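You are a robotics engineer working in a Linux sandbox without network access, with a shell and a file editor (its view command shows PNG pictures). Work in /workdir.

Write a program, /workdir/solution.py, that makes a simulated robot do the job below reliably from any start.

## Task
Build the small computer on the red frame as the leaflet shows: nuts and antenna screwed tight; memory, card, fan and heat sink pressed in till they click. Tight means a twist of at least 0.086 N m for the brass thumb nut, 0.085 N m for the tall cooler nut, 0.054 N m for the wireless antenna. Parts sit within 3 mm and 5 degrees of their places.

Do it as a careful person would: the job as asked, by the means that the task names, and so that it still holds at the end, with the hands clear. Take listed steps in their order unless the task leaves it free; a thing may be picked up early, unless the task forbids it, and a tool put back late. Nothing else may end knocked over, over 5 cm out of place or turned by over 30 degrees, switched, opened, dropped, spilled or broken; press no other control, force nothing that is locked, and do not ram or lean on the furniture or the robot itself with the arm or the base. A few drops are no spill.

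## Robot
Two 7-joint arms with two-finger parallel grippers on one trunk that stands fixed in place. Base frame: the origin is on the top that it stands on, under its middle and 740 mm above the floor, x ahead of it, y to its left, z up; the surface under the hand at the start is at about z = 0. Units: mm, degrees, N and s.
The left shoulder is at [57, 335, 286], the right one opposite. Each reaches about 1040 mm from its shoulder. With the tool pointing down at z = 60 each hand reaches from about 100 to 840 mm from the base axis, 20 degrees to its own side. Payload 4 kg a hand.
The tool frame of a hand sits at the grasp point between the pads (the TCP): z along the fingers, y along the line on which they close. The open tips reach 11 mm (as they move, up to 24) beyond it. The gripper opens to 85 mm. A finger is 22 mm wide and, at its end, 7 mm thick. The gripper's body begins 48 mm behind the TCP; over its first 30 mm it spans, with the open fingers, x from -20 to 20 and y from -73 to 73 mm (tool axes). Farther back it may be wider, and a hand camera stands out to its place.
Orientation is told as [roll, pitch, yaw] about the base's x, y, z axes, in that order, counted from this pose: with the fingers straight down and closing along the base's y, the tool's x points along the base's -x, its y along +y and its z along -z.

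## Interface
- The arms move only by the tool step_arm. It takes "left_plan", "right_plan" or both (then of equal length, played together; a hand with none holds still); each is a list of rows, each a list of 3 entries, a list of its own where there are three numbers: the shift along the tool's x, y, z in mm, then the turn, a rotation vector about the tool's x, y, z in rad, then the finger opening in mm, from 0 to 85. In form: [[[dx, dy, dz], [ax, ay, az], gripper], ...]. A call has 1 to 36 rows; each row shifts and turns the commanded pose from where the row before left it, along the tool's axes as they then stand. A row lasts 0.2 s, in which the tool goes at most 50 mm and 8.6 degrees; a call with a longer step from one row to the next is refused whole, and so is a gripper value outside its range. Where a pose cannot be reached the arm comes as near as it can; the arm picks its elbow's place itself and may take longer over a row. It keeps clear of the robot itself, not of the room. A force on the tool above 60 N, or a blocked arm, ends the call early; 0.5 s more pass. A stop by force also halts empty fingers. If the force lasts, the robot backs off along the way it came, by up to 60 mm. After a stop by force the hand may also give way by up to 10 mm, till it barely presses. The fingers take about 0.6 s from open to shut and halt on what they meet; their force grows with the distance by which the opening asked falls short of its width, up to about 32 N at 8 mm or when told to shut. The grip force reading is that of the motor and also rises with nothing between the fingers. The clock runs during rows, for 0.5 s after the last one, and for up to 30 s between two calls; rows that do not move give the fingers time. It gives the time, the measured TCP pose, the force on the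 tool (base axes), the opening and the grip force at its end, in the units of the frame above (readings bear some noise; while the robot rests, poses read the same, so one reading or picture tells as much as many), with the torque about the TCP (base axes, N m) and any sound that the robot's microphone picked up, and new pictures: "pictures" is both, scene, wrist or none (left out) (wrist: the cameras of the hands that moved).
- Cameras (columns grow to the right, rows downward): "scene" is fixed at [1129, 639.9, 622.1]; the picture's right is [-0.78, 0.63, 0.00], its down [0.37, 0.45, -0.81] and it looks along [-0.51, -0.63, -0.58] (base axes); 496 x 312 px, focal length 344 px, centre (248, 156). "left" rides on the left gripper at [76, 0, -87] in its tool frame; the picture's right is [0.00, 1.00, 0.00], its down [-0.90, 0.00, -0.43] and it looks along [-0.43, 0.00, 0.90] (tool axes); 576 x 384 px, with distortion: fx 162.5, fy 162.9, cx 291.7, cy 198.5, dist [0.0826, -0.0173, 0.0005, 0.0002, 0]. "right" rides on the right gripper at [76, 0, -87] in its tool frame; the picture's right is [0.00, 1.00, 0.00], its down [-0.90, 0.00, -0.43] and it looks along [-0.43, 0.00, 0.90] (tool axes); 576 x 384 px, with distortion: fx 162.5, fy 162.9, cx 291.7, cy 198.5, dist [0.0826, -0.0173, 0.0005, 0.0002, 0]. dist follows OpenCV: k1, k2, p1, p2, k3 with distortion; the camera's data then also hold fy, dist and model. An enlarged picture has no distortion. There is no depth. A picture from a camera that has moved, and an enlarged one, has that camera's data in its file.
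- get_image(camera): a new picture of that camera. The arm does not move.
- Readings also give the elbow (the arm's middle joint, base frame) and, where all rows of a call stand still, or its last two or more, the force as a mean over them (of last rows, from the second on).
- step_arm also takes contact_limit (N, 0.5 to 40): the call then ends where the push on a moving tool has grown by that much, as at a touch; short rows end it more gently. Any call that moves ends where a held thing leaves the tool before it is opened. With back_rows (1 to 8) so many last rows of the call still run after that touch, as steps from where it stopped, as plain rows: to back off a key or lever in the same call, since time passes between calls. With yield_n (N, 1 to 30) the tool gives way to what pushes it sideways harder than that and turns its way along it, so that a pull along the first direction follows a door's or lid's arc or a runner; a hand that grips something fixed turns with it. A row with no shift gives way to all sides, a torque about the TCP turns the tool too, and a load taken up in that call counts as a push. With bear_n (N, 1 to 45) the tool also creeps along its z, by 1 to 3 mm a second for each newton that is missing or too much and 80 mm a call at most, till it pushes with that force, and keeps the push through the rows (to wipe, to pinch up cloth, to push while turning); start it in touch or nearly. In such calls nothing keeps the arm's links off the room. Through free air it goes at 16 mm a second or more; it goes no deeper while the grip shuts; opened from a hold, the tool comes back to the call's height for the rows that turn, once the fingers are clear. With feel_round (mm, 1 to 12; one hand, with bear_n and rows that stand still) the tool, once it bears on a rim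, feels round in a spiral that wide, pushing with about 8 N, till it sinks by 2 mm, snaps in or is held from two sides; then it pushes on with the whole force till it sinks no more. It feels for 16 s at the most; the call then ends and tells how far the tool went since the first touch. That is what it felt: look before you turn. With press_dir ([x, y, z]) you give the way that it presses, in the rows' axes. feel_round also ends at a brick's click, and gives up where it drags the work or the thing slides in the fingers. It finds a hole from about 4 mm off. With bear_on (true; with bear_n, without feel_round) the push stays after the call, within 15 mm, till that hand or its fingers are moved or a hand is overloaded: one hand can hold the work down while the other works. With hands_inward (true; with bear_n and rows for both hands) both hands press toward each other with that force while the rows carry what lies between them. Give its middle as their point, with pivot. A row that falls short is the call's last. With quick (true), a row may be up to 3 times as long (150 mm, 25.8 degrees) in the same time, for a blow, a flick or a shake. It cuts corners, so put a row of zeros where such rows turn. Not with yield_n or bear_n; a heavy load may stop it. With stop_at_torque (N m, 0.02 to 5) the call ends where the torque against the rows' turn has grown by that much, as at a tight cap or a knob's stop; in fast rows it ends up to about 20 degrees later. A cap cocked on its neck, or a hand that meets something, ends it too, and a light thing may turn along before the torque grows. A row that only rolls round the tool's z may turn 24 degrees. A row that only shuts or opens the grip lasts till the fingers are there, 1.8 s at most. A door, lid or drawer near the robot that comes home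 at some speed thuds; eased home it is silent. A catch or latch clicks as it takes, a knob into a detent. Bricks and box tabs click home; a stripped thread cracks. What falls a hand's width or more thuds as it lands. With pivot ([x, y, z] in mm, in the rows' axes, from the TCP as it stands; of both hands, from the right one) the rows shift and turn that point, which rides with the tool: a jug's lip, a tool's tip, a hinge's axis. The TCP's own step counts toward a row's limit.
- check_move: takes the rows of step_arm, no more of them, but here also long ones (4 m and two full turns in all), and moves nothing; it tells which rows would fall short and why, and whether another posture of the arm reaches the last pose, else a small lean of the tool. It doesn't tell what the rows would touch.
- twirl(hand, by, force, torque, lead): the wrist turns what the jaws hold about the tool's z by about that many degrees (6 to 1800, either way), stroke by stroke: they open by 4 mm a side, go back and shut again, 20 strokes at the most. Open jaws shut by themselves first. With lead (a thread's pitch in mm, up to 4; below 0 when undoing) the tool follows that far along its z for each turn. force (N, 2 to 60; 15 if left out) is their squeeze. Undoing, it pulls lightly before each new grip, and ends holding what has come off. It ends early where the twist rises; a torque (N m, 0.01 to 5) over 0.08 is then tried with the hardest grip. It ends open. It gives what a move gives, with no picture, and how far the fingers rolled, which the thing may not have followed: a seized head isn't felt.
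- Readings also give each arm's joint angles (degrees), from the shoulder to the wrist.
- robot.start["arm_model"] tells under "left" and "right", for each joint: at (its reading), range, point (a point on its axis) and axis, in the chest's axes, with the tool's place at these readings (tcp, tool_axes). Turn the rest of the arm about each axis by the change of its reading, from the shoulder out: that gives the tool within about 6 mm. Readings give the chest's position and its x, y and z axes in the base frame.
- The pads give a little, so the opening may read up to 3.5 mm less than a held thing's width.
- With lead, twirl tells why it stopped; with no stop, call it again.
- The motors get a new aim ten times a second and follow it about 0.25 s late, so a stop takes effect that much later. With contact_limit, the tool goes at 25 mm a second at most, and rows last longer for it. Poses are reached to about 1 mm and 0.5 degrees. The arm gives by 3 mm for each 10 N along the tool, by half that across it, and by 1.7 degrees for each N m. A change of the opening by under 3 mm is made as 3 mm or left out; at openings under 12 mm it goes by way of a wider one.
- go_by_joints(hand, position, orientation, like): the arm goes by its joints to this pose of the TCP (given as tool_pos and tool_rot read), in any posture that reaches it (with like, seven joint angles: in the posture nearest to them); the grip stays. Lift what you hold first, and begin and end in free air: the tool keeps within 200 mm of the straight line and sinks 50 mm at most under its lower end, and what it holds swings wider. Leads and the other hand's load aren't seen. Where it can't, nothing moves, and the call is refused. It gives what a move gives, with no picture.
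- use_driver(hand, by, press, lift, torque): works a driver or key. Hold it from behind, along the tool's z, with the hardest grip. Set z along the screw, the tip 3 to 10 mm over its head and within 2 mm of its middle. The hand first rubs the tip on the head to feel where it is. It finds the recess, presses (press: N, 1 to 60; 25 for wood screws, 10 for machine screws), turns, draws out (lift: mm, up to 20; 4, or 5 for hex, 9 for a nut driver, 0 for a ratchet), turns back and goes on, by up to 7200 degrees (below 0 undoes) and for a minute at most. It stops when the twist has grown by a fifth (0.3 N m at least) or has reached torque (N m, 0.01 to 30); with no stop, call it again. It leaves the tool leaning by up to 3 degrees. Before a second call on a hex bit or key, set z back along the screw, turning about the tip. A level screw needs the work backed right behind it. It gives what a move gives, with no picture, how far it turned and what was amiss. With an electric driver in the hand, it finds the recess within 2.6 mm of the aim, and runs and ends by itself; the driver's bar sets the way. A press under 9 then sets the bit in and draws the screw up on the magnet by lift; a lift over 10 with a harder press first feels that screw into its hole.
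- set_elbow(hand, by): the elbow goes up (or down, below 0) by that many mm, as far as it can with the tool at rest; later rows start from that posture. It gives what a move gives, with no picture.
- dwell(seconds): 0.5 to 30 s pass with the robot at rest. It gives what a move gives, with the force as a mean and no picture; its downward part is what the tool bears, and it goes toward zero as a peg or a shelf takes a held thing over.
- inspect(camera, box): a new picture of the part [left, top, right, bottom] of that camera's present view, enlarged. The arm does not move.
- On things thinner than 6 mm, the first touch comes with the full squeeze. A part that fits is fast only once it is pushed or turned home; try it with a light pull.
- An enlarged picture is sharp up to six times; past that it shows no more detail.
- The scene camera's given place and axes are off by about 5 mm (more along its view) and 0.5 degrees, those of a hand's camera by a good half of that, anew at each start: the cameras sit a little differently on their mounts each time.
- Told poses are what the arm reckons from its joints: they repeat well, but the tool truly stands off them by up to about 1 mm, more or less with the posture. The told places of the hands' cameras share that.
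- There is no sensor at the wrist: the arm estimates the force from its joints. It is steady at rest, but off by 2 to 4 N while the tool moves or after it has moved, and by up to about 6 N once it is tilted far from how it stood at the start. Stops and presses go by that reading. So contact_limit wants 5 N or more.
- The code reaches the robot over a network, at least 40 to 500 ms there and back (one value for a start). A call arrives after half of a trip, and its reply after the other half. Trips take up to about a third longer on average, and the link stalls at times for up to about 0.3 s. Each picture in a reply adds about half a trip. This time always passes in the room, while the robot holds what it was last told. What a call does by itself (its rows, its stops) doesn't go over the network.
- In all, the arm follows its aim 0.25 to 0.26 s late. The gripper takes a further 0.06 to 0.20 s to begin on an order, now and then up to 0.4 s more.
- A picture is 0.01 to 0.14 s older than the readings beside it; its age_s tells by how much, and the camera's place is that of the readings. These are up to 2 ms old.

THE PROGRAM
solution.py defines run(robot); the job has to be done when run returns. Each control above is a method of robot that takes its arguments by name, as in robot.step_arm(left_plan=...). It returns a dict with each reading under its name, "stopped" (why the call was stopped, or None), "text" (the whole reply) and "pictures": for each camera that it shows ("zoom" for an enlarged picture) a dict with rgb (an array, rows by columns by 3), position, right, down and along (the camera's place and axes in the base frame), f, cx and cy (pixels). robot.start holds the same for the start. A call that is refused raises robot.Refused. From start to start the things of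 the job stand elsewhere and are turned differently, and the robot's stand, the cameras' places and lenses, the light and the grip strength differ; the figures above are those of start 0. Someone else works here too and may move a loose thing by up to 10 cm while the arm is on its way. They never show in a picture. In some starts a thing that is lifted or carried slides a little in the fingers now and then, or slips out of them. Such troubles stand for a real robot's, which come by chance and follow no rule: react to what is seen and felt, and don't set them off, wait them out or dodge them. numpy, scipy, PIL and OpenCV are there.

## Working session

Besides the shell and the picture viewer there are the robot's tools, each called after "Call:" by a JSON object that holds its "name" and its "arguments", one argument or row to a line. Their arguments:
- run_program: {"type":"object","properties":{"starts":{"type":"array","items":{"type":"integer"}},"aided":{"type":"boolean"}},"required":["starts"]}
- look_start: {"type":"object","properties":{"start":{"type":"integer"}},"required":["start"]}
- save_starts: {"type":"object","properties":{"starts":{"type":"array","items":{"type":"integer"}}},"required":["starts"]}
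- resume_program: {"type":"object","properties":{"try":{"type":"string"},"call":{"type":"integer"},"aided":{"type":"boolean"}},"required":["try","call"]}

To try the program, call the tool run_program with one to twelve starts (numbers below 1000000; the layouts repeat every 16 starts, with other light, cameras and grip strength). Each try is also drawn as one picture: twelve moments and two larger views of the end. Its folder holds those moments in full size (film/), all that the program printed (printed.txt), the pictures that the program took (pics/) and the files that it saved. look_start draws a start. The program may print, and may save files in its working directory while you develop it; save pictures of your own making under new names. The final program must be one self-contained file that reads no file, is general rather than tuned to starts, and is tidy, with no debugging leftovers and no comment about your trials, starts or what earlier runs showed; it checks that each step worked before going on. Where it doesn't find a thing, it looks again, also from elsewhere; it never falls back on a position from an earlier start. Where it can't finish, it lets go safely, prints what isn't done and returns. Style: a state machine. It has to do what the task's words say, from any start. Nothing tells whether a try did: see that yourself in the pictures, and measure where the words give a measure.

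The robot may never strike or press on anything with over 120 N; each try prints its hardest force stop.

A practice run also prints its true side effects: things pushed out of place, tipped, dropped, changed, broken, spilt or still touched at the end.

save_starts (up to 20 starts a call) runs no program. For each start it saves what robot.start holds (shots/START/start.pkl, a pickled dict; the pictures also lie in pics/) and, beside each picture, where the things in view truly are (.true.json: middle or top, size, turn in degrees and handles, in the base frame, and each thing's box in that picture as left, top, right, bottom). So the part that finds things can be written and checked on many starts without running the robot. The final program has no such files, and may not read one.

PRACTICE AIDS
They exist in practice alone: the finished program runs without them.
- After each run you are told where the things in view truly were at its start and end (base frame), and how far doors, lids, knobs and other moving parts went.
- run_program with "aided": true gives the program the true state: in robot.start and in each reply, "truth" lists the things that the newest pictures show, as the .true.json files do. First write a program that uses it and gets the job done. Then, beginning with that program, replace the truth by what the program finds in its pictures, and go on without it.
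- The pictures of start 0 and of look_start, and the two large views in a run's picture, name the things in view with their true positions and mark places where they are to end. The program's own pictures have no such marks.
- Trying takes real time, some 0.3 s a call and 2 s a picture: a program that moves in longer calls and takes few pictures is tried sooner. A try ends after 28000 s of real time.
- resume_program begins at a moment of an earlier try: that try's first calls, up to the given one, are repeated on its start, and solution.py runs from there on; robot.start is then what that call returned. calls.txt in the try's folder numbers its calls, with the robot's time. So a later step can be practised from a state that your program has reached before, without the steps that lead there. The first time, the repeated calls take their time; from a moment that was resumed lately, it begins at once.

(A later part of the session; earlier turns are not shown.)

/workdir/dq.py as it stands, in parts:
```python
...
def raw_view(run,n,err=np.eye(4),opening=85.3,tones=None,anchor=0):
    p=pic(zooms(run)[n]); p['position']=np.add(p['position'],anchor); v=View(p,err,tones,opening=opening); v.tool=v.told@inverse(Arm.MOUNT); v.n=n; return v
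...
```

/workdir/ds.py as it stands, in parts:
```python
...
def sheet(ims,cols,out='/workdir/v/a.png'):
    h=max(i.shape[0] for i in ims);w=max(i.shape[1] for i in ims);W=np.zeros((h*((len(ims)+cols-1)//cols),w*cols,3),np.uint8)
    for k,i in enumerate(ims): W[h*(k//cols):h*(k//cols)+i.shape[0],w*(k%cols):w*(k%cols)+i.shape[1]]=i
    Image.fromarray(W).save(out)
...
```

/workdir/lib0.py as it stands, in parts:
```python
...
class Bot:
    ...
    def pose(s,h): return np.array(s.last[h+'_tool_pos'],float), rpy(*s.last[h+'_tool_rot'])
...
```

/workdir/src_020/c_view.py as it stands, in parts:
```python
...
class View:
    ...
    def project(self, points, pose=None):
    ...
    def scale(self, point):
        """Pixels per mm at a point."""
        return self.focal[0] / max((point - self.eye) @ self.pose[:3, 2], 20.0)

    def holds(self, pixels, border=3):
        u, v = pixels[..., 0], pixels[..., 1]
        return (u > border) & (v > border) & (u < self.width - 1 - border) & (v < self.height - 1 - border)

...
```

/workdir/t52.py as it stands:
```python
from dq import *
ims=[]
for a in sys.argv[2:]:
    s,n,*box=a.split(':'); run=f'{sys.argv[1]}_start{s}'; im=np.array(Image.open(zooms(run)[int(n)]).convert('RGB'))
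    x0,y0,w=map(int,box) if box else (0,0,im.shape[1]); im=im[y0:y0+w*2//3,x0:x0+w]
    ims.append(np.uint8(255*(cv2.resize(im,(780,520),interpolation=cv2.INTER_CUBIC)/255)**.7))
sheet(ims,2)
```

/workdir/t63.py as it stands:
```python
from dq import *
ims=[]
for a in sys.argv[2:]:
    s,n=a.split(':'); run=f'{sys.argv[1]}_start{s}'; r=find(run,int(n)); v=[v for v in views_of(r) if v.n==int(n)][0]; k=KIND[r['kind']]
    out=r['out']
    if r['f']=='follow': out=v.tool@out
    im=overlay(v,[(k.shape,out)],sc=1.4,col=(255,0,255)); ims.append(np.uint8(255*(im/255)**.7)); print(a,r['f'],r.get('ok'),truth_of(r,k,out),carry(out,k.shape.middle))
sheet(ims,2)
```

```bash
cd /workdir && cat src/d_tint.py; cat dr.py
```

```text
# --------------------------------------------------------------------------
# Searching pictures for a shape, by its colours and its edges.
# --------------------------------------------------------------------------

# Each colour: its hue and the width round it, the ramp of its saturation and that of its brightness.
TINTS = {
    'red': (5, 9, (0.5, 0.62), (0.1, 0.2)),
    'mat': (202, 10, (0.2, 0.33), (0.15, 0.25)),
    'wood': (34, 6, (0.25, 0.38), (0.15, 0.25)),
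    'green': (138, 32, (0.15, 0.35), (0.04, 0.1)),
    'brass': (39, 8, (0.6, 0.74), (0.1, 0.2)),
    'olive': (108, 62, (0.2, 0.33), (0.06, 0.12)),
    'orange': (22, 6, (0.5, 0.68), (0.35, 0.5)),
    'copper': (24, 22, (0.02, 0.15), (0.05, 0.15)),
    'purple': (270, 20, (0.25, 0.45), (0.08, 0.16)),
    'teal': (181, 12, (0.55, 0.75), (0.05, 0.12)),
    'blue': (222, 12, (0.55, 0.72), (0.0, 0.05)),
    'pale': (0, 180, (0.33, 0.2), (0.25, 0.4)),
    'grey': (0, 180, (0.3, 0.18), (0.0, 0.05)),
    'steel': (25, 25, (0.5, 0.36), (0.6, 0.45)),
    'black': (0, 180, (-1, 0), (0.42, 0.26)),
    'glare': (58, 7, (0.06, 0.14), (0.9, 0.97)),
}
ALSO = {'brass': 'glare', 'olive': 'brass', 'steel': 'grey'}


def ramp(values, start, end):
    return np.clip((values - start) / (end - start), 0, 1)


@lru_cache(None)
def tint_tables(name):
    middle, width, saturations, values = TINTS[name]
    levels = np.arange(256) / 255
    tables = ramp(np.abs(wrapped(358.6 * levels - middle)), width + 6, width), ramp(levels, *saturations), ramp(levels, *values)
    return np.uint8(np.round(255 * np.array(tables)))


def tint_map(hsv, name):
    """A map, from 0 to 255, of how well each pixel shows this colour."""
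    def both(a, b):
        return cv2.multiply(a, b, scale=1 / 255)

    if name == 'any':
        return np.full_like(hsv[0], 200)
    if name == 'ground':
        return cv2.max(both(tint_map(hsv, 'mat'), ~tint_map(hsv, 'blue')), both(tint_map(hsv, 'wood'), ~tint_map(hsv, 'brass')))
    hue, saturation, value = map(cv2.LUT, hsv, tint_tables(name))
    tint = both(both(hue, saturation), value)
    return cv2.max(tint, tint_map(hsv, ALSO[name])) if name in ALSO else tint


def tone_curves(views):
    """The table that gives the red frame and the blue mat in a camera's pictures their usual colours."""
    usual = np.log([(197, 62, 43), (99, 151, 184)])
    shown = np.log([np.percentile(np.vstack([view.rgb[tint_map(view.hsv, name) > 100] for view in views] + [np.exp(colour)]), 65, axis=0) + 0.5
                    for name, colour in zip(('red', 'mat'), usual)])
    gamma = np.clip((shown[0] - shown[1]) @ (usual[0] - usual[1]) / ((shown[0] - shown[1]) ** 2).sum(), 0.75, 1.45)
    gains = np.exp((usual - gamma * shown).mean(0))
    return np.uint8(np.clip(gains * np.arange(256)[:, None, None] ** gamma, 0, 255))


def edge_map(rgb):
    """Thin edges as vectors: their length (up to 1000) tells how clear an edge is, their angle is twice that of its normal."""
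    across, down = (cv2.Sobel(rgb, cv2.CV_32F, *order, scale=1 / 8) for order in ((1, 0), (0, 1)))
    total = np.ones((1, 3), np.float32)
    doubled = cv2.transform(across * across - down * down, total), cv2.transform(2 * across * down, total)
    square, angle = cv2.cartToPolar(*doubled)
    pixels, normals = np.dstack(np.indices(square.shape, np.float32)[::-1]), np.dstack([np.cos(angle / 2), np.sin(angle / 2)])
    crest = (square >= sample(square, pixels + normals)) & (square >= sample(square, pixels - normals))
    clear = 1000 * crest * np.tanh(square / (4 + 0.022 * cv2.transform(rgb, total)) ** 2) / (square + 1e-6)
    return np.dstack([clear * part for part in doubled]).astype(np.int16)


SIGHTS = unit([(np.cos(2.4 * k) * np.sqrt(1 - z * z), np.sin(2.4 * k) * np.sqrt(1 - z * z), z)
               for k, z in enumerate(np.linspace(-1, 1, 260))])


def spread(chosen, weights=None, count=48):
    """The numbers of so many items, evenly drawn from the chosen ones (from all, if none is chosen)."""
    numbers = np.flatnonzero(chosen | ~chosen.any())
    total = np.cumsum(np.ones(len(numbers)) if weights is None else weights[numbers])
    return numbers[np.searchsorted(total, (np.arange(count) + 0.5) / count * total[-1])]


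@lru_cache(None)
def aspect(shape, number):
    """What shows of a shape along one line of sight: spots and their colours, edge points and their
    directions, points of the outline and the ways out from them."""
    eye, here = shape.middle + (200 + shape.radius) * SIGHTS[number], np.eye(4)
    colours = np.array([shape.palette.index(name) for name in shape.tints])
    order = np.argsort(colours, kind='stable')
    spots, colours = shape.spots[order], colours[order]
    shown = ~piercing(here, shape.solids, spots, eye)
    # A small patch of its own colour tells more than its size alone would say.
    painted = spread(shown, (np.bincount(colours, shown)[colours] + 1) ** -0.5)
    points, tangents = (values[::1 + len(shape.points) // 400] for values in shape.edges(eye))
    shown = ~piercing(here, shape.solids, points, eye)
    rims, ways = np.vstack([points, points]), unit(np.cross(np.vstack([tangents, -tangents]), SIGHTS[number]))
    outside = np.tile(shown, 2)
    for out in (1.5, 4):
        outside[outside] = ~piercing(here, shape.solids, eye + 3 * (rims + out * ways - eye)[outside], eye)
    edge, rim = spread(shown), spread(outside)
    return np.float32([spots[painted], points[edge], tangents[edge], rims[rim], ways[rim]]), colours[painted]


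def nearness(view, others, over):
    """A map of how far from the camera the hand or one of the other things is, where one shows and stands over that level."""
    depth = np.full((view.height, view.width), 10000, np.int16)
    corners = [carry(pose, shape.corners) for shape, pose in others]
    corners += [carry(view.tool, box_corners(box)) for box in np.vstack(finger_solids(view.opening))] if view.tool is not None else []
    boxes = np.vstack([np.zeros((0, 3)), *corners]).reshape(-1, 8, 3)
    boxes = boxes[(boxes[..., 2].max(1) > over) & (((boxes - view.eye) @ view.pose[:3, 2]).min(1) > 5)]
    distances, pixels = np.linalg.norm(boxes.mean(1) - view.eye, axis=1), view.project(boxes).round().astype(np.int32)
    for box in np.argsort(-distances):
        cv2.fillConvexPoly(depth, cv2.convexHull(np.ascontiguousarray(pixels[box])), int(distances[box]))
    return depth


class Likeness:
    """Scores many poses of a shape at once, from 0 to 1, by how well its colours and edges show in the views.

    Other things hide it if they stand over the given level, unless they are that far behind it.
    """

    def __init__(self, shape, views, others=(), behind=1e3, over=-1.0, ground='ground'):
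        self.shape, self.views, self.behind = shape, views, behind
        self.tints = shape.palette + (ground,)
        self.depths = [nearness(view, others, over) for view in views]
        self.maps = {}

    def soft_maps(self, view, blur):
        blur = 0.7 * 1.5 ** max(round(np.log(blur / 0.7) / np.log(1.5)), 0)
        if self.maps.get(view, (None,))[0] != blur:
            self.maps[view] = blur, *view.soft_maps(self.tints, blur)
        return self.maps[view]

    def chosen(self, middles, most):
        """For each view, the numbers of the places for which it is among the best."""
        faults = []
        for view, depth in zip(self.views, self.depths):
            pixels, distances = view.project(middles), np.linalg.norm(middles - view.eye, axis=1)
            inset = np.minimum(pixels, (view.width, view.height) - pixels).min(1) * distances / view.focal[0] / self.shape.radius
            hidden = sample(depth, pixels) < distances + self.behind
            faults.append(np.where(inset > -0.9, distances + 150 * np.clip(0.8 - inset, 0, 2) + 150 * hidden, np.inf))
        worst = np.sort(faults, axis=0)[:most][-1]
        return [np.flatnonzero(np.isfinite(fault) & (fault <= worst)) for fault in faults]

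    def __call__(self, poses, blur, stride=1, most=5):
        if len(poses) > 1500 * stride:
            return np.concatenate([self(part, blur, stride, most) for part in np.array_split(poses, len(poses) // (1200 * stride) + 1)])
        shape, tints = self.shape, len(self.shape.palette)
        sums, counts = np.zeros((2, tints + 2, len(poses)))
        middles = poses[:, :3, :3] @ shape.middle + poses[:, :3, 3]
        for view, depth, inside in zip(self.views, self.depths, self.chosen(middles, most)):
            if not len(inside):
                continue
            axes, origins = np.float32(poses[inside, :3, :3].transpose(0, 2, 1)), np.float32(poses[inside, None, :3, 3])
            sights = np.einsum('nij,nj->ni', axes, view.eye - middles[inside])
            numbers, rows = np.unique(np.float32(sights).dot(SIGHTS.T.astype(np.float32)).argmax(1), return_inverse=True)
            places, colours = (np.array(column) for column in zip(*(aspect(shape, number) for number in numbers)))
            spots, points, tangents, rims, ways = places[..., ::stride, :].swapaxes(0, 1)
            places = np.hstack([spots, rims + (1.5 + blur) * ways, points, points + tangents])[rows] @ axes + origins
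            pixels = view.project(places).reshape(len(inside), 4, -1, 2).swapaxes(0, 1)
            shown = view.holds(pixels[:3]) & (np.stack([sample(depth, part) for part in pixels[:3]])
                                              > np.linalg.norm(sights, axis=1)[:, None] + self.behind)
            width, tint_maps, edges, shrink = self.soft_maps(view, blur * view.focal[0] / np.linalg.norm(sights, axis=1).mean())
            u, v = np.moveaxis(pixels[3] - pixels[2], -1, 0)
            pixels = (pixels[:3] + 0.5) / shrink - 0.5
            found, colours = sample(edges, pixels[2]), colours[rows, ::stride]
            along = (found[..., 0] * (v * v - u * u) - found[..., 1] * (2 * u * v)) / (u * u + v * v + 1e-9)
            pixels[0, ..., 1] += len(edges) * colours
            pixels[1, ..., 1] += len(edges) * tints
            painted = sample(tint_maps, pixels[0]) / np.float32(255)
            terms = [(painted, shown[0] & (colours == k)) for k in range(tints)]
            terms += [(sample(tint_maps, pixels[1]) / np.float32(255), shown[1]), (np.clip(along * (width / 400), 0, 1), shown[2])]
            for k, (values, valid) in enumerate(terms):
                sums[k, inside] += np.einsum('ij,ij->i', values, valid) * stride
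                counts[k, inside] += np.count_nonzero(valid, axis=1) * stride
        logs = np.log(0.08 + 0.92 * (sums + 0.3) / (counts + 1))
        colour = ((logs * counts)[:tints].sum(0) - 12) / (counts[:tints].sum(0) + 6)
        return np.exp(0.45 * colour + 0.25 * logs[-2] + 0.3 * logs[-1]) * (1 - 0.5 * np.exp(-counts[-1] / 20))


def jolted(poses, steps, middle):
    """Each pose turned about the thing's middle and shifted by its step."""
    out = poses.copy()
    out[:, :3, :3] = Rotation.from_rotvec(steps[:, 3:], degrees=True).as_matrix() @ poses[:, :3, :3]
    out[:, :3, 3] += steps[:, :3] + (poses[:, :3, :3] - out[:, :3, :3]) @ middle
    return out


def climb(likeness, poses, sigma, blurs, cost=None, tries=80):
    """Improves each pose by trying ever smaller jolts; returns the poses and their scores, the best first."""
    chance, shape = np.random.default_rng(0), likeness.shape
    for blur in blurs:
        steps = chance.normal(size=(len(poses), tries, 6)) * sigma * blur / blurs[0]
        steps *= chance.uniform(0.2, 1, (len(poses), tries, 1)) * (chance.random(steps.shape) < 0.7)
        steps[:, 0] = 0
        trials = jolted(np.repeat(poses, tries, 0), steps.reshape(-1, 6), shape.middle)
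        scores = (likeness(trials, blur) - (cost(trials) if cost else 0)).reshape(len(poses), tries)
        poses, scores = trials[scores.argmax(1) + tries * np.arange(len(poses))], scores.max(1)
    order = np.argsort(-scores)
    return poses[order], scores[order]


def distinct(poses, scores, shape, distance, places=6, each=4):
    """The best poses that are unlike each other: a few at each of a few places."""
    order = np.argsort(-scores)
    middles, axes, kept = (poses[:, :3, :3] @ shape.middle + poses[:, :3, 3])[order], poses[order, :3, :3], []
    free = np.ones(len(order), bool)
    while free.any() and len(kept) < places * each:
        first = free.argmax()
        kept.append(first)
        away = np.linalg.norm(middles - middles[first], axis=1)
        free &= (away > distance) | ((axes * axes[first]).sum((1, 2)) < 1 + 2 * np.cos(np.radians(25)))
        if (away[kept] < 2 * distance).sum() >= each:
            free &= away > 2 * distance
    return poses[order[kept]]


def likely_places(likeness, grid, level, blur):
    """The points of the grid over which, at that level, most views show the shape's colours and not the ground."""
    shows, seen, tops = np.zeros(len(grid)), np.zeros(len(grid)), grid + level * Z
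    for view, depth, inside in zip(likeness.views, likeness.depths, likeness.chosen(tops, 5)):
        if len(inside):
            pixels, distances = view.project(tops[inside]), np.linalg.norm(tops[inside] - view.eye, axis=1)
            clear = view.holds(pixels) & (sample(depth, pixels) > distances + likeness.behind)
            _, maps, edges, shrink = likeness.soft_maps(view, blur * view.focal[0] / distances.mean())
            maps = maps.reshape(-1, *edges.shape[:2]) / np.float32(255)
            ground = maps[-1] * (likeness.tints[-1] != 'any')
            shows[inside] += clear * sample(np.minimum(maps[:-1].sum(0), 1 - ground), (pixels + 0.5) / shrink - 0.5)
            seen[inside] += clear
    shares = shows / (seen + 0.5)
    return grid[np.argsort(-shares)[:min((shares > 0.3).sum(), 700)]]


def sweep_views(likeness, stances, region, levels, turns):
    """Likely poses of a thing that rests in one of these stances, on one of these levels, anywhere in the region."""
    shape = likeness.shape
    pitch = float(np.clip(np.sqrt(shape.radius * np.ptp(shape.bounds, axis=0).min()) / 4.5, 2.5, 12))
    grid = np.stack(np.meshgrid(*(np.arange(low, high + pitch, pitch) for low, high in region), [0.0]), -1).reshape(-1, 3)
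    poses = []
    for stance, level in itertools.product(stances, levels):
        rested = shape.rested(shift(-carry(stance, shape.middle)) @ stance, level)
        whole = 360 / turns if abs(stance[2, 2]) > 0.9 else 360
        yawed = [turn(Z, yaw) @ rested for yaw in np.arange(0, whole, min(np.degrees(1.4 * pitch / shape.radius), 24))]
        places = likely_places(likeness, grid, shape.heights(rested)[1], 0.6 * pitch)
        batch = np.tile(yawed, (len(places), 1, 1))
        batch[:, :3, 3] += np.repeat(places, len(yawed), 0)
        if len(batch):
            poses.append(batch[np.argsort(-likeness(batch, 0.6 * pitch, stride=4, most=3))[:600]])
    if not poses:
        return np.zeros((0, 4, 4)), np.zeros(0)
    poses = np.concatenate(poses)
    scores = likeness(poses, 0.5 * pitch)

    def afloat(trials):
        lowest = (trials[:, 2, :3] @ box_corners(shape.bounds).T).min(1) + trials[:, 2, 3]
        return 0.02 * (np.maximum(min(levels) - 5 - lowest, 0) + np.maximum(lowest - max(levels) - 4, 0))

    spin, blurs = np.degrees(pitch / shape.radius), np.geomspace(0.5 * pitch, 0.7, 8)
    sigma = 0.7 * np.array([pitch, pitch, pitch, 1.5 * spin, 1.5 * spin, spin])
    poses, scores = climb(likeness, distinct(poses, scores, shape, 2 * pitch, 6, 3), sigma, blurs[:3], afloat, 50)
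    return climb(likeness, distinct(poses, scores, shape, 2 * pitch, 4, 2), sigma * blurs[3] / blurs[0], blurs[3:], afloat, 60)
from ds2 import *
def records(run):
    out=[]; f=open(f'/workdir/runs/{run}/D.pkl','rb')
    while True:
        try: out.append(pickle.load(f))
        except Exception: break
    for r in out: r['run']=run
    return out
_z={}
def views_of(r):
    z=_z.setdefault(r['run'],zooms(r['run']))
    return [revive(dict(d,rgb=np.array(Image.open(z[d['n']]).convert('RGB')))) for d in r['views']]
KIND={k.name:k for k in KINDS}
def find(run,n,f=None):
    return next(r for r in records(run) if any(v['n']==n for v in r['views']) and (f is None and r['f']!='align' or r['f']==f))
ORG={1:(-50,50),2:(-50,-50),6:(-50,-50),9:(-50,-50),4:(-100,0),7:(-100,0),15:(-100,0),10:(-100,-50),12:(-150,50)}
def origin(s): return shift(*np.add((685,-65),ORG.get(s%16,(0,0))),0)
def mounts(run):
    v=records(run)[0]['views'][0]; return inverse(v['tool'])@v['told']
def view_at(run,n,err=np.eye(4),opening=85.3):
    v=View(pic(zooms(run)[n]),err,opening=opening); v.tool=v.told@inverse(TM); v.n=n; return v
TM=mounts('017_start32')
```

```bash
cd /workdir && python3 lg.py 020_start74 0 9999 q | grep -n "processor" | head -30 | cut -c1-220; OMP_NUM_THREADS=1 python3 t52.py 020 67:91 67:93 67:92 67:94
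```

```text
10: CAND processor [('0.82' [681.0 320.0 18.0] 'err [0.7 -0.5] fo') ('0.43' [693.0 323.0 3.0] 'err [12.6 2.9] fo')]
89: MATCH processor True pic 79 0.96 [680.2 319.5 18.9] err [0.2 -0.5] foot -0.1 yaw -0.1 tilt 0/0
94:== line_up processor t697
96:== set_back processor t701 it slipped out of the fingers
97:== recover processor t701
99: MATCH processor False pic 84 -0.12 [625.3 124.4 23.1] err [-12.7 -24.6] foot +15.1 yaw +178.9 tilt 0/155
100: CAND processor [('0.56' [626.0 145.0 26.0] 'err [-11.5 -3.7] ') ('0.54' [650.0 139.0 25.0] 'err [12.5 -9.7] fo') ('0.52' [647.0 150.0 
101: MATCH processor False pic 88 -0.10 [626.5 145.3 25.8] err [-11.5 -3.7] foot +0.4 yaw +127.6 tilt 90/155
102: MATCH processor False pic 90 -0.15 [650.5 139.3 24.6] err [12.5 -9.7] foot -1.4 yaw -163.8 tilt 88/155
103:== set_back processor t738 it is gone from where it was
104:== recover processor t738
105:== survey processor t738
106: CAND processor [('0.79' [520.0 -39.0 48.0] 'err [-117.7 -188.1') ('0.77' [533.0 -119.0 47.0] 'err [-104.6 -268.2') ('0.73' [537.0 -37.0,
107: MATCH processor False pic 122 0.13 [520.3 -39.1 47.9] err [-117.7 -188.1] foot +22.2 yaw -178.6 tilt 90/155
108: MATCH processor False pic 124 0.07 [533.4 -119.2 46.8] err [-104.6 -268.2] foot +20.8 yaw -89.0 tilt 87/155
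109: MATCH processor False pic 126 0.11 [536.8 -37.3 45.4] err [-101.2 -186.3] foot +19.7 yaw +71.9 tilt 87/155
110: MATCH processor False pic 128 0.06 [515.8 -127.9 44.6] err [-122.2 -276.9] foot +19.4 yaw -87.8 tilt 90/155
111:== set_back processor t822 it is nowhere to be seen
112:== recover processor t822
113:== survey processor t822
114: CAND processor [('0.79' [591.0 -31.0 47.0] 'err [-47.4 -179.7') ('0.78' [608.0 -30.0 50.0] 'err [-30.2 -179 ') ('0.78' [554.0 -30.0 
115: MATCH processor False pic 160 0.14 [590.6 -30.7 47.3] err [-47.4 -179.7] foot +21.4 yaw +179.9 tilt 82/155
116: MATCH processor False pic 162 0.12 [607.8 -30 49.8] err [-30.2 -179 ] foot +21.5 yaw -178.9 tilt 84/155
117: MATCH processor False pic 164 0.14 [554.4 -30 49.4] err [-83.6 -179 ] foot +23.1 yaw +179.0 tilt 83/155
118: MATCH processor False pic 166 0.11 [537.9 -29.7 49.9] err [-100.1 -178.7] foot +23.0 yaw +178.7 tilt 83/155
119:== set_back processor t907 it is nowhere to be seen
120:== recover processor t907
121:== survey processor t907
122: CAND processor [('0.75' [563.0 -61.0 43.0] 'err [-75.4 -209.7') ('0.74' [542.0 -78.0 46.0] 'err [-95.9 -227.2') ('0.74' [528.0 -65.0 
123: MATCH processor False pic 198 0.15 [562.6 -60.7 43.1] err [-75.4 -209.7] foot +17.8 yaw -162.2 tilt 91/155
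```

View /workdir/v/a.png

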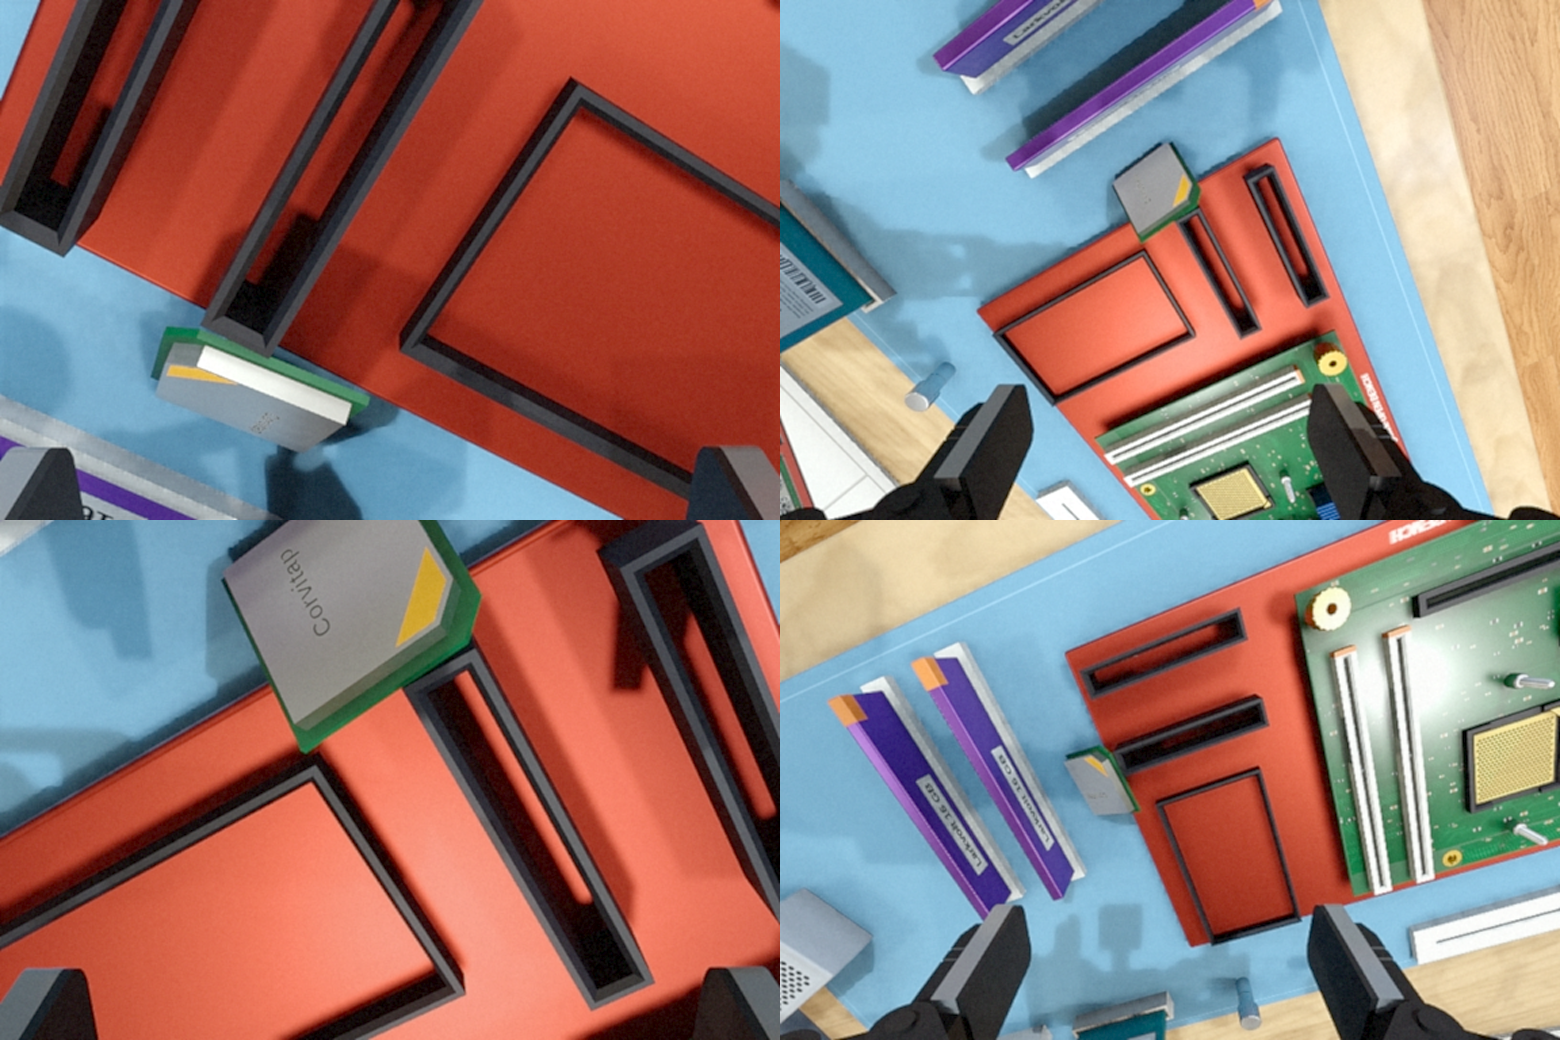

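```bash
cd /workdir && grep -n "thumb" runs/020_start72/log.txt | cut -c1-330 | head -24; python3 - <<'EOF'
import json,glob
for f in glob.glob('/workdir/shots/8/pics/*.true.json')[:1]:
    pass
EOF
cat > t71.py <<'EOF'
from dq import *
# t71 run x y z first last : crops round a point in all pictures that show it
run=sys.argv[1]; p=np.array([float(a) for a in sys.argv[2:5]]); ims=[]; half=float(sys.argv[7]) if len(sys.argv)>7 else 45
for n in range(int(sys.argv[5]),int(sys.argv[6])):
    v=raw_view(run,n); px=v.project(p[None])[0]
    if v.holds(px[None])[0] and (p-v.eye)@v.pose[:3,2]>0:
        s=v.scale(p); h=half*s; M=np.array([[130/h,0,130-px[0]*130/h],[0,130/h,130-px[1]*130/h]])
        im=cv2.warpAffine(v.rgb,M,(260,260),flags=cv2.INTER_CUBIC); im=np.ascontiguousarray(np.uint8(255*(im/255)**.8)); cv2.putText(im,'%d %.1f'%(n,s),(3,16),0,.55,(255,0,255),2); ims.append(im)
sheet(ims[:24],6)
EOF
OMP_NUM_THREADS=1 python3 t71.py 020_start72 513 316 8 5 110
```

```text
74:  CAND brass thumb nut [('0.63', [630.0, 425.0, 7.0], 'err [1.  0.1] foot'), ('0.41', [686.0, 407.0, 6.0], 'err [ 57.4 -18. ] '), ('0.37', [858.0, 301.0, 19.0], 'err [ 228.6 -123.7'), ('0.36', [416.0, -117.0, 11.0], 'err [ -96.7 -432.6')]
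99:  MATCH brass thumb nut False pic 46 -0.28 [686.4 407.    5.9] err [ 57.4 -18. ] foot -0.2 yaw +0.0 tilt 19/90
104:  MATCH brass thumb nut False pic 48 -0.60 [857.6 301.3  18.6] err [ 228.6 -123.7] foot +12.8 yaw +0.0 tilt 46/90
110:  MATCH brass thumb nut False pic 50 -0.68 [ 416.3 -116.6   11.4] err [ -96.7 -432.6] foot -2.3 yaw +0.0 tilt 93/0
156:== choose brass thumb nut t240 real 362
157:== locate brass thumb nut t240 real 362
163:  MATCH brass thumb nut True pic 60 0.49 [629.7 425.2   6.4] err [0.7 0.2] foot +2.2 yaw +0.0 tilt 90/90
174:== pick brass thumb nut t269 real 387
183:== carry brass thumb nut t286 real 404
184:== line_up brass thumb nut t286 real 404
189:== carry brass thumb nut t294 real 414
190:== line_up brass thumb nut t294 real 414
200:== seat brass thumb nut t302 real 423
205:== let_go brass thumb nut t316 real 449
209:== verify brass thumb nut t319 real 452
216:  MATCH brass thumb nut True pic 71 0.76 [ 609.5 -140.2   38.4] err [ 0.5 -0.2] foot +0.4 yaw +0.0 tilt 0/0
217:== fasten brass thumb nut t332 real 463
218:== screw brass thumb nut t332 real 463
235:== mount brass thumb nut t463 real 644
236:== choose brass thumb nut t463 real 644
237:== set_back brass thumb nut t463 real 644 it is nowhere to be seen
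238:== recover brass thumb nut t463 real 644
239:== survey brass thumb nut t463 real 644
282:  CAND brass thumb nut [('0.65', [648.0, -63.0, 34.0], 'err [36.7 73.9] fo'), ('0.62', [632.0, -62.0, 32.0], 'err [20.6 74.9] fo'), ('0.60', [607.0, -45.0, 35.0], 'err [-3.5 92.4] fo'), ('0.51', [644.0, -80.0, 34.0], 'err [32.8 56.9] fo')]
```

View /workdir/v/a.png

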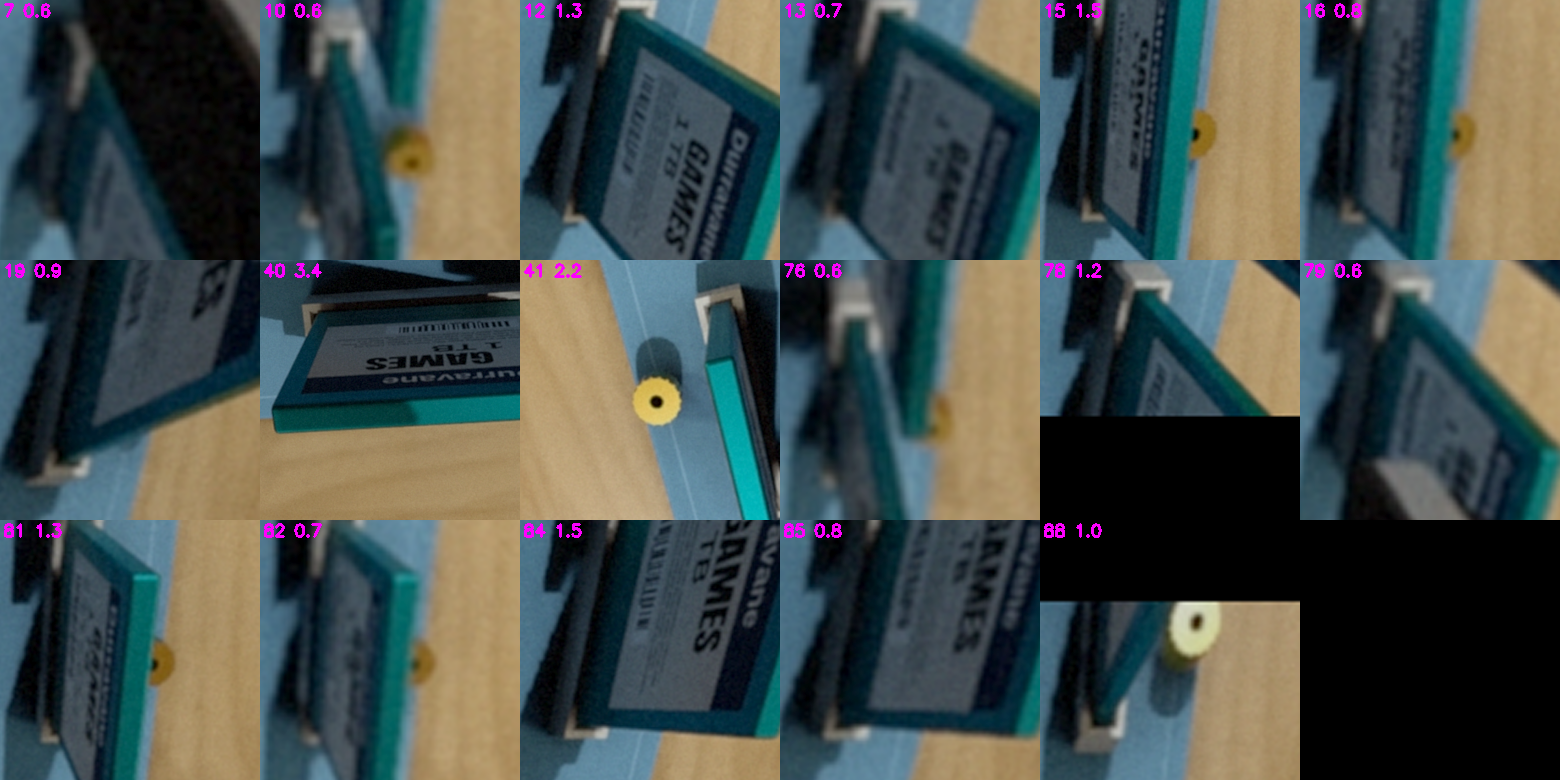

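```bash
cd /workdir && grep -n "card" runs/020_start78/log.txt | cut -c1-300 | head -40
```

```text
66:  CAND graphics card [('0.55', [543.0, 283.0, 34.0], 'err [ 13.  519.9] '), ('0.54', [545.0, 243.0, 42.0], 'err [ 15.5 480.3] '), ('0.54', [707.0, -213.0, 33.0], 'err [176.5  23.7] '), ('0.53', [531.0, -236.0, 19.0], 'err [1.4 1.1] foot')]
80:  MATCH graphics card True pic 40 0.23 [ 720.7 -214.3   20.9] err [190.7  22.7] foot -16.9 yaw -159.3 tilt 4/90
843:== choose graphics card t1504 real 2015
844:== locate graphics card t1504 real 2015
849:  MATCH graphics card False pic 160 -0.64 [ 720.7 -214.3   20.9] err [192.7  19.7] foot -17.1 yaw -165.3 tilt 0/90
854:  CAND graphics card [('0.59', [772.0, -91.0, 45.0], 'err [240.6 146.3] '), ('0.57', [741.0, -128.0, 93.0], 'err [209.8 108.9] '), ('0.50', [782.0, -84.0, 85.0], 'err [251.1 153.3] '), ('0.50', [703.0, -125.0, 34.0], 'err [172.2 111.8] ')]
859:  MATCH graphics card False pic 164 0.05 [771.6 -90.7  45.4] err [243.6 143.3] foot +8.1 yaw +104.6 tilt 170/90
864:  MATCH graphics card False pic 166 -0.37 [ 740.8 -128.1   93. ] err [212.8 105.9] foot +19.3 yaw +36.0 tilt 90/90
865:== set_back graphics card t1530 real 2042 it is gone from where it was
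866:== recover graphics card t1530 real 2042
867:== survey graphics card t1530 real 2042
910:  CAND graphics card [('0.67', [652.0, -33.0, 41.0], 'err [124.2 200.8] '), ('0.63', [630.0, 15.0, 93.0], 'err [101.6 248.5] '), ('0.60', [628.0, -32.0, 94.0], 'err [ 99.6 201.7] '), ('0.59', [693.0, -27.0, 33.0], 'err [165.4 207.3] ')]
916:  MATCH graphics card False pic 198 -0.15 [629.6  14.5  93.1] err [101.6 248.5] foot +18.0 yaw -156.0 tilt 93/90
922:  MATCH graphics card False pic 200 -0.11 [627.6 -32.3  93.8] err [ 99.6 201.7] foot +19.4 yaw -6.3 tilt 91/90
923:== choose graphics card t1599 real 2116
924:== set_back graphics card t1599 real 2116 it is nowhere to be seen
925:== recover graphics card t1599 real 2116
926:== survey graphics card t1599 real 2116
969:  CAND graphics card [('0.66', [717.0, -69.0, 96.0], 'err [186.2 167.7] '), ('0.59', [681.0, -96.0, 95.0], 'err [150.4 140.7] '), ('0.55', [664.0, 27.0, 34.0], 'err [135.6 260.9] '), ('0.53', [756.0, -57.0, 32.0], 'err [225.1 180.5] ')]
970:== choose graphics card t1636 real 2164
971:== locate graphics card t1636 real 2164
976:  MATCH graphics card False pic 232 -0.25 [717.2 -69.3  95.9] err [189.2 164.7] foot +21.6 yaw -76.9 tilt 90/90
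981:  CAND graphics card [('0.58', [685.0, -25.0, 32.0], 'err [156.6 209. ] '), ('0.57', [684.0, 4.0, 59.0], 'err [156.4 237.7] '), ('0.56', [683.0, -35.0, 90.0], 'err [155.3 199.3] '), ('0.51', [739.0, -52.0, 57.0], 'err [208.1 185.3] ')]
986:  MATCH graphics card False pic 236 0.16 [684.6 -25.   32.3] err [156.6 209. ] foot +17.2 yaw +15.0 tilt 92/90
992:  MATCH graphics card False pic 238 0.08 [684.4   3.7  59.3] err [156.4 237.7] foot +20.5 yaw +14.1 tilt 174/90
993:== set_back graphics card t1680 real 2198 it is gone from where it was
994:== recover graphics card t1680 real 2198
995:== survey graphics card t1680 real 2198
1037:  CAND graphics card [('0.70', [680.0, -24.0, 38.0], 'err [152.3 210.1] '), ('0.68', [641.0, -25.0, 91.0], 'err [113.2 208.8] '), ('0.59', [619.0, 24.0, 81.0], 'err [ 91.  257.6] '), ('0.59', [658.0, 12.0, 87.0], 'err [130.1 245.6] ')]
1043:  MATCH graphics card False pic 270 -0.17 [619.   23.6  81. ] err [ 91.  257.6] foot +6.5 yaw -2.1 tilt 89/90
1048:  MATCH graphics card False pic 272 -0.06 [658.1  11.6  86.9] err [130.1 245.6] foot +11.4 yaw -159.4 tilt 82/90
1049:== choose graphics card t1736 real 2262
1050:== set_back graphics card t1736 real 2262 it is nowhere to be seen
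1051:== recover graphics card t1736 real 2262
1052:== survey graphics card t1736 real 2262
1094:  CAND graphics card [('0.68', [677.0, -33.0, 37.0], 'err [149.1 201.1] '), ('0.66', [686.0, 14.0, 97.0], 'err [157.6 247.7] '), ('0.60', [659.0, -12.0, 63.0], 'err [130.7 221.7] '), ('0.55', [669.0, 23.0, 31.0], 'err [141.3 257. ] ')]
1095:== choose graphics card t1766 real 2308
1096:== set_back graphics card t1766 real 2308 it is nowhere to be seen
1097:== recover graphics card t1766 real 2308
1098:== survey graphics card t1766 real 2308
```

```bash
cd /workdir && python3 lg.py 020_start77 0 9999 q | grep -A3 "thumb" | cut -c1-200 | head -90
```

```text
 CAND brass thumb nut [('0.56' [627.0 424.0 4.0] 'err [0.6 0.1] foot') ('0.54' [488.0 316.0 5.0] 'err [0.5 -0 ] fo') ('0.38' [594.0 376
 CAND tall cooler nut [('0.82' [532.0 106.0 22.0] 'err [-2.9 1.1] fo') ('0.80' [536.0 45.0 24.0] 'err [0.7 0.1] foot') ('0.57' [518.0 -4
 CAND antenna [('0.82' [595.0 375.0 31.0] 'err [-0.3 0.2] fo') ('0.66' [760.0 353.0 30.0] 'err [165.1 -22.3] ') ('0.62' [680.0 193.0 29
 MATCH brass thumb nut True pic 40 0.51 [626.2 423.2 5.9] err [0.2 -0.8] foot +1.8 yaw +0.0 tilt 90/90
 MATCH brass thumb nut True pic 42 0.39 [487.8 316 6.9] err [0.8 0 ] foot +2.8 yaw +0.0 tilt 90/90
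 MATCH motherboard True pic 44 1.11 [724.5 -295.1 44 ] err [-0.5 -0.1] foot -0.2 yaw -0.3 tilt 0/0
 CONFIRM True pic 46 moved [0.4 0.1 -0 -0 0 0 ] err [-0.2 0 ] foot -0.2 yaw -0.3 tilt 0/0
 FOLLOW pic 47 first err [-0.2 0 ] foot -0.2 yaw -0.3 tilt 0/0
--
 MATCH brass thumb nut True pic 52 0.42 [487.8 316 6.8] err [0.8 -0 ] foot +2.7 yaw +0.0 tilt 90/90
 MATCH drive True pic 54 0.53 [540 304.7 54.8] err [-0 -0.3] foot -1.1 yaw -0.1 tilt 0/0
 CONFIRM True pic 56 moved [0 0 0 0 0 0] err [0.8 -0 ] foot +2.7 yaw +0.0 tilt 90/90
 FOLLOW pic 57 first err [0.8 -0 ] foot +2.7 yaw +0.0 tilt 90/90
--
== set_back brass thumb nut t195 it slipped out of the fingers
== recover brass thumb nut t195
 MATCH brass thumb nut True pic 58 0.42 [485.6 335.1 6.2] err [-0.4 0.1] foot +2.1 yaw +0.0 tilt 90/90
 CONFIRM False pic 60 moved [0 0 0 0 0 0] err [-0.4 0.1] foot +2.1 yaw +0.0 tilt 90/90
== set_back brass thumb nut t211 it is not where it was
== recover brass thumb nut t211
 MATCH brass thumb nut True pic 61 0.47 [485.6 334.8 6.8] err [-0.4 -0.2] foot +2.6 yaw +0.0 tilt 90/90
 CONFIRM False pic 63 moved [0 0 0 0 0 0] err [-0.4 -0.2] foot +2.6 yaw +0.0 tilt 90/90
== set_back brass thumb nut t226 it is not where it was
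== recover brass thumb nut t226
 MATCH brass thumb nut True pic 64 0.45 [485.8 335 6.4] err [-0.2 -0 ] foot +2.3 yaw +0.0 tilt 90/90
 CONFIRM False pic 66 moved [0 0 0 0 0 0] err [-0.2 -0 ] foot +2.3 yaw +0.0 tilt 90/90
== set_back brass thumb nut t239 it is not where it was
== recover brass thumb nut t239
 MATCH brass thumb nut True pic 67 0.42 [485.5 334.8 5.2] err [-0.5 -0.2] foot +1.0 yaw +0.0 tilt 90/90
 CONFIRM False pic 69 moved [0 0 0 0 0 0] err [-0.5 -0.2] foot +1.0 yaw +0.0 tilt 90/90
== set_back brass thumb nut t253 it is not where it was
== recover brass thumb nut t253
 MATCH brass thumb nut True pic 70 0.42 [485.5 335.1 6.2] err [-0.5 0.1] foot +2.0 yaw +0.0 tilt 90/90
 CONFIRM False pic 72 moved [0 0 0 0 0 0] err [-0.5 0.1] foot +2.0 yaw +0.0 tilt 90/90
== set_back brass thumb nut t267 it is not where it was
 MATCH brass thumb nut True pic 73 0.44 [485.6 335 6.4] err [-0.4 -0 ] foot +2.3 yaw +0.0 tilt 90/90
 CONFIRM True pic 75 moved [0.2 0.5 0.1 0.3 -0.4 0.7] err [-0.2 0.4] foot +2.2 yaw +0.0 tilt 90/90
 FOLLOW pic 76 first err [-0.2 -0.6] foot +2.2 yaw +0.0 tilt 90/90
== put_down brass thumb nut t283
 FOLLOW pic 77 slid 0.1 0.3 err [0.1 -0.6] foot +1.9 yaw +0.0 tilt 90/90
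#155 t294 l 4 cl7} [427.7 328.1 31.0] [0.0 0.3 -90.2] F [-0.5 -0.3 1.9] w 14.0 J7 -79.7 STOP 4: touch
 HEIGHT -18.9 rest 4.3 []
 MATCH brass thumb nut True pic 78 0.48 [428.3 327.8 7.1] err [0.3 -0.2] foot +3.0 yaw +0.0 tilt 90/90
 CONFIRM True pic 80 moved [0.3 -0.4 -0.1 0 -0 -0.3] err [0.6 -0.6] foot +2.8 yaw +0.0 tilt 90/90
 FOLLOW pic 81 first err [0.6 -0.6] foot +2.8 yaw +0.0 tilt 90/90
== line_up brass thumb nut t316
 FOLLOW pic 82 slid 0.2 0.8 err [0.4 -0.3] foot +1.0 yaw +0.0 tilt 1/3
 ALIGN True pic 82 sup 0.84 by [0.2 0.2 0.1] frame [685.8 -65.8 -0.1 0.1] err [0.8 -1.1] foot -0.1 yaw +0.1 tilt 0/0
 FOLLOW pic 83 slid 0.5 0.7 err [0.3 -0.3] foot +1.4 yaw +0.0 tilt 1/2
--
== seat brass thumb nut t326
#176 t330 l 8 cl7} [739.5 4.5 54.2] [0.0 46.9 -165.2] F [1.3 1.3 -0.1] w 14.0 J7 -103.3 STOP 8: touch
#177 t332 l 3 cl9} [739.6 4.6 54.3] [0.1 46.5 -165.2] F [1.1 0.7 -0.3] w 14.0 J7 -102.7 STOP 3: touch
 HEIGHT 5.7 rest 4.3 []
== verify brass thumb nut t334
 ALIGN True pic 84 sup 0.83 by [-0.3 -0.1 0.1] frame [685 -65.3 0.1 -0.1] err [0.1 -0.6] foot +0.1 yaw -0.2 tilt 0/0
 MATCH brass thumb nut True pic 84 0.74 [760.2 9.8 38.2] err [0.2 -0.2] foot +0.2 yaw +0.0 tilt 0/0
== fasten brass thumb nut t341
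== screw brass thumb nut t341
 ALIGN True pic 86 sup 0.73 by [0.1 0.1 -0.1] frame [685.2 -65.2 -0 -0.1] err [0.2 -0.6] foot -0.0 yaw -0.2 tilt 0/0
#194 t459 twirl l 0 {'by': 720 'torque': 0.12} [756.8 11.7 60.3] [-9.2 2.0 78.6] F [0.4 1.6 0.1] w 23.6 J7 77.5 fingers rolled: 360.0 | strokes: 4 | stopped: TIGHT
#196 t471 twirl l 0 {'by': 720 'torque': 0.12} [757.2 11.1 59.1] [-8.9 1.6 75.0] F [1.6 0.4 0.5] w 22.4 J7 81.0 fingers rolled: 2.0 | strokes: 2 | stopped: TIGHT
```

```bash
cd /workdir && OMP_NUM_THREADS=1 python3 t63.py 020 77:60 77:63 77:58 77:75 78:40 78:41
```

```text
77:60 confirm False {'name': 'brass thumb nut', 'centre': [486.0, 335.0, 7.0], 'size': [15.0, 15.0, 16.0], 'yaw': -86.0, 'tilt': 90, 'foot_top_z': [-3.0, 17.0]} [485.56 335.09   6.21]
77:63 confirm False {'name': 'brass thumb nut', 'centre': [486.0, 335.0, 7.0], 'size': [15.0, 15.0, 16.0], 'yaw': -86.0, 'tilt': 90, 'foot_top_z': [-3.0, 17.0]} [485.63 334.84   6.76]
77:58 match True {'name': 'brass thumb nut', 'centre': [486.0, 335.0, 7.0], 'size': [15.0, 15.0, 16.0], 'yaw': -86.0, 'tilt': 90, 'foot_top_z': [-3.0, 17.0]} [485.56 335.09   6.21]
77:75 confirm True {'name': 'brass thumb nut', 'centre': [486.0, 335.0, 7.0], 'size': [15.0, 15.0, 16.0], 'yaw': -86.0, 'tilt': 90, 'foot_top_z': [-3.0, 17.0]} [485.82 335.37   6.43]
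78:40 match True {'name': 'slim graphics card', 'centre': [530.0, -237.0, 14.0], 'size': [136.0, 16.0, 64.0], 'yaw': 159.0, 'tilt': 90, 'foot_top_z': [6.0, 23.0]} [ 720.74 -214.34   20.89]
78:41 match True {'name': 'slim graphics card', 'centre': [530.0, -237.0, 14.0], 'size': [136.0, 16.0, 64.0], 'yaw': 159.0, 'tilt': 90, 'foot_top_z': [6.0, 23.0]} [ 720.74 -214.34   20.89]
```

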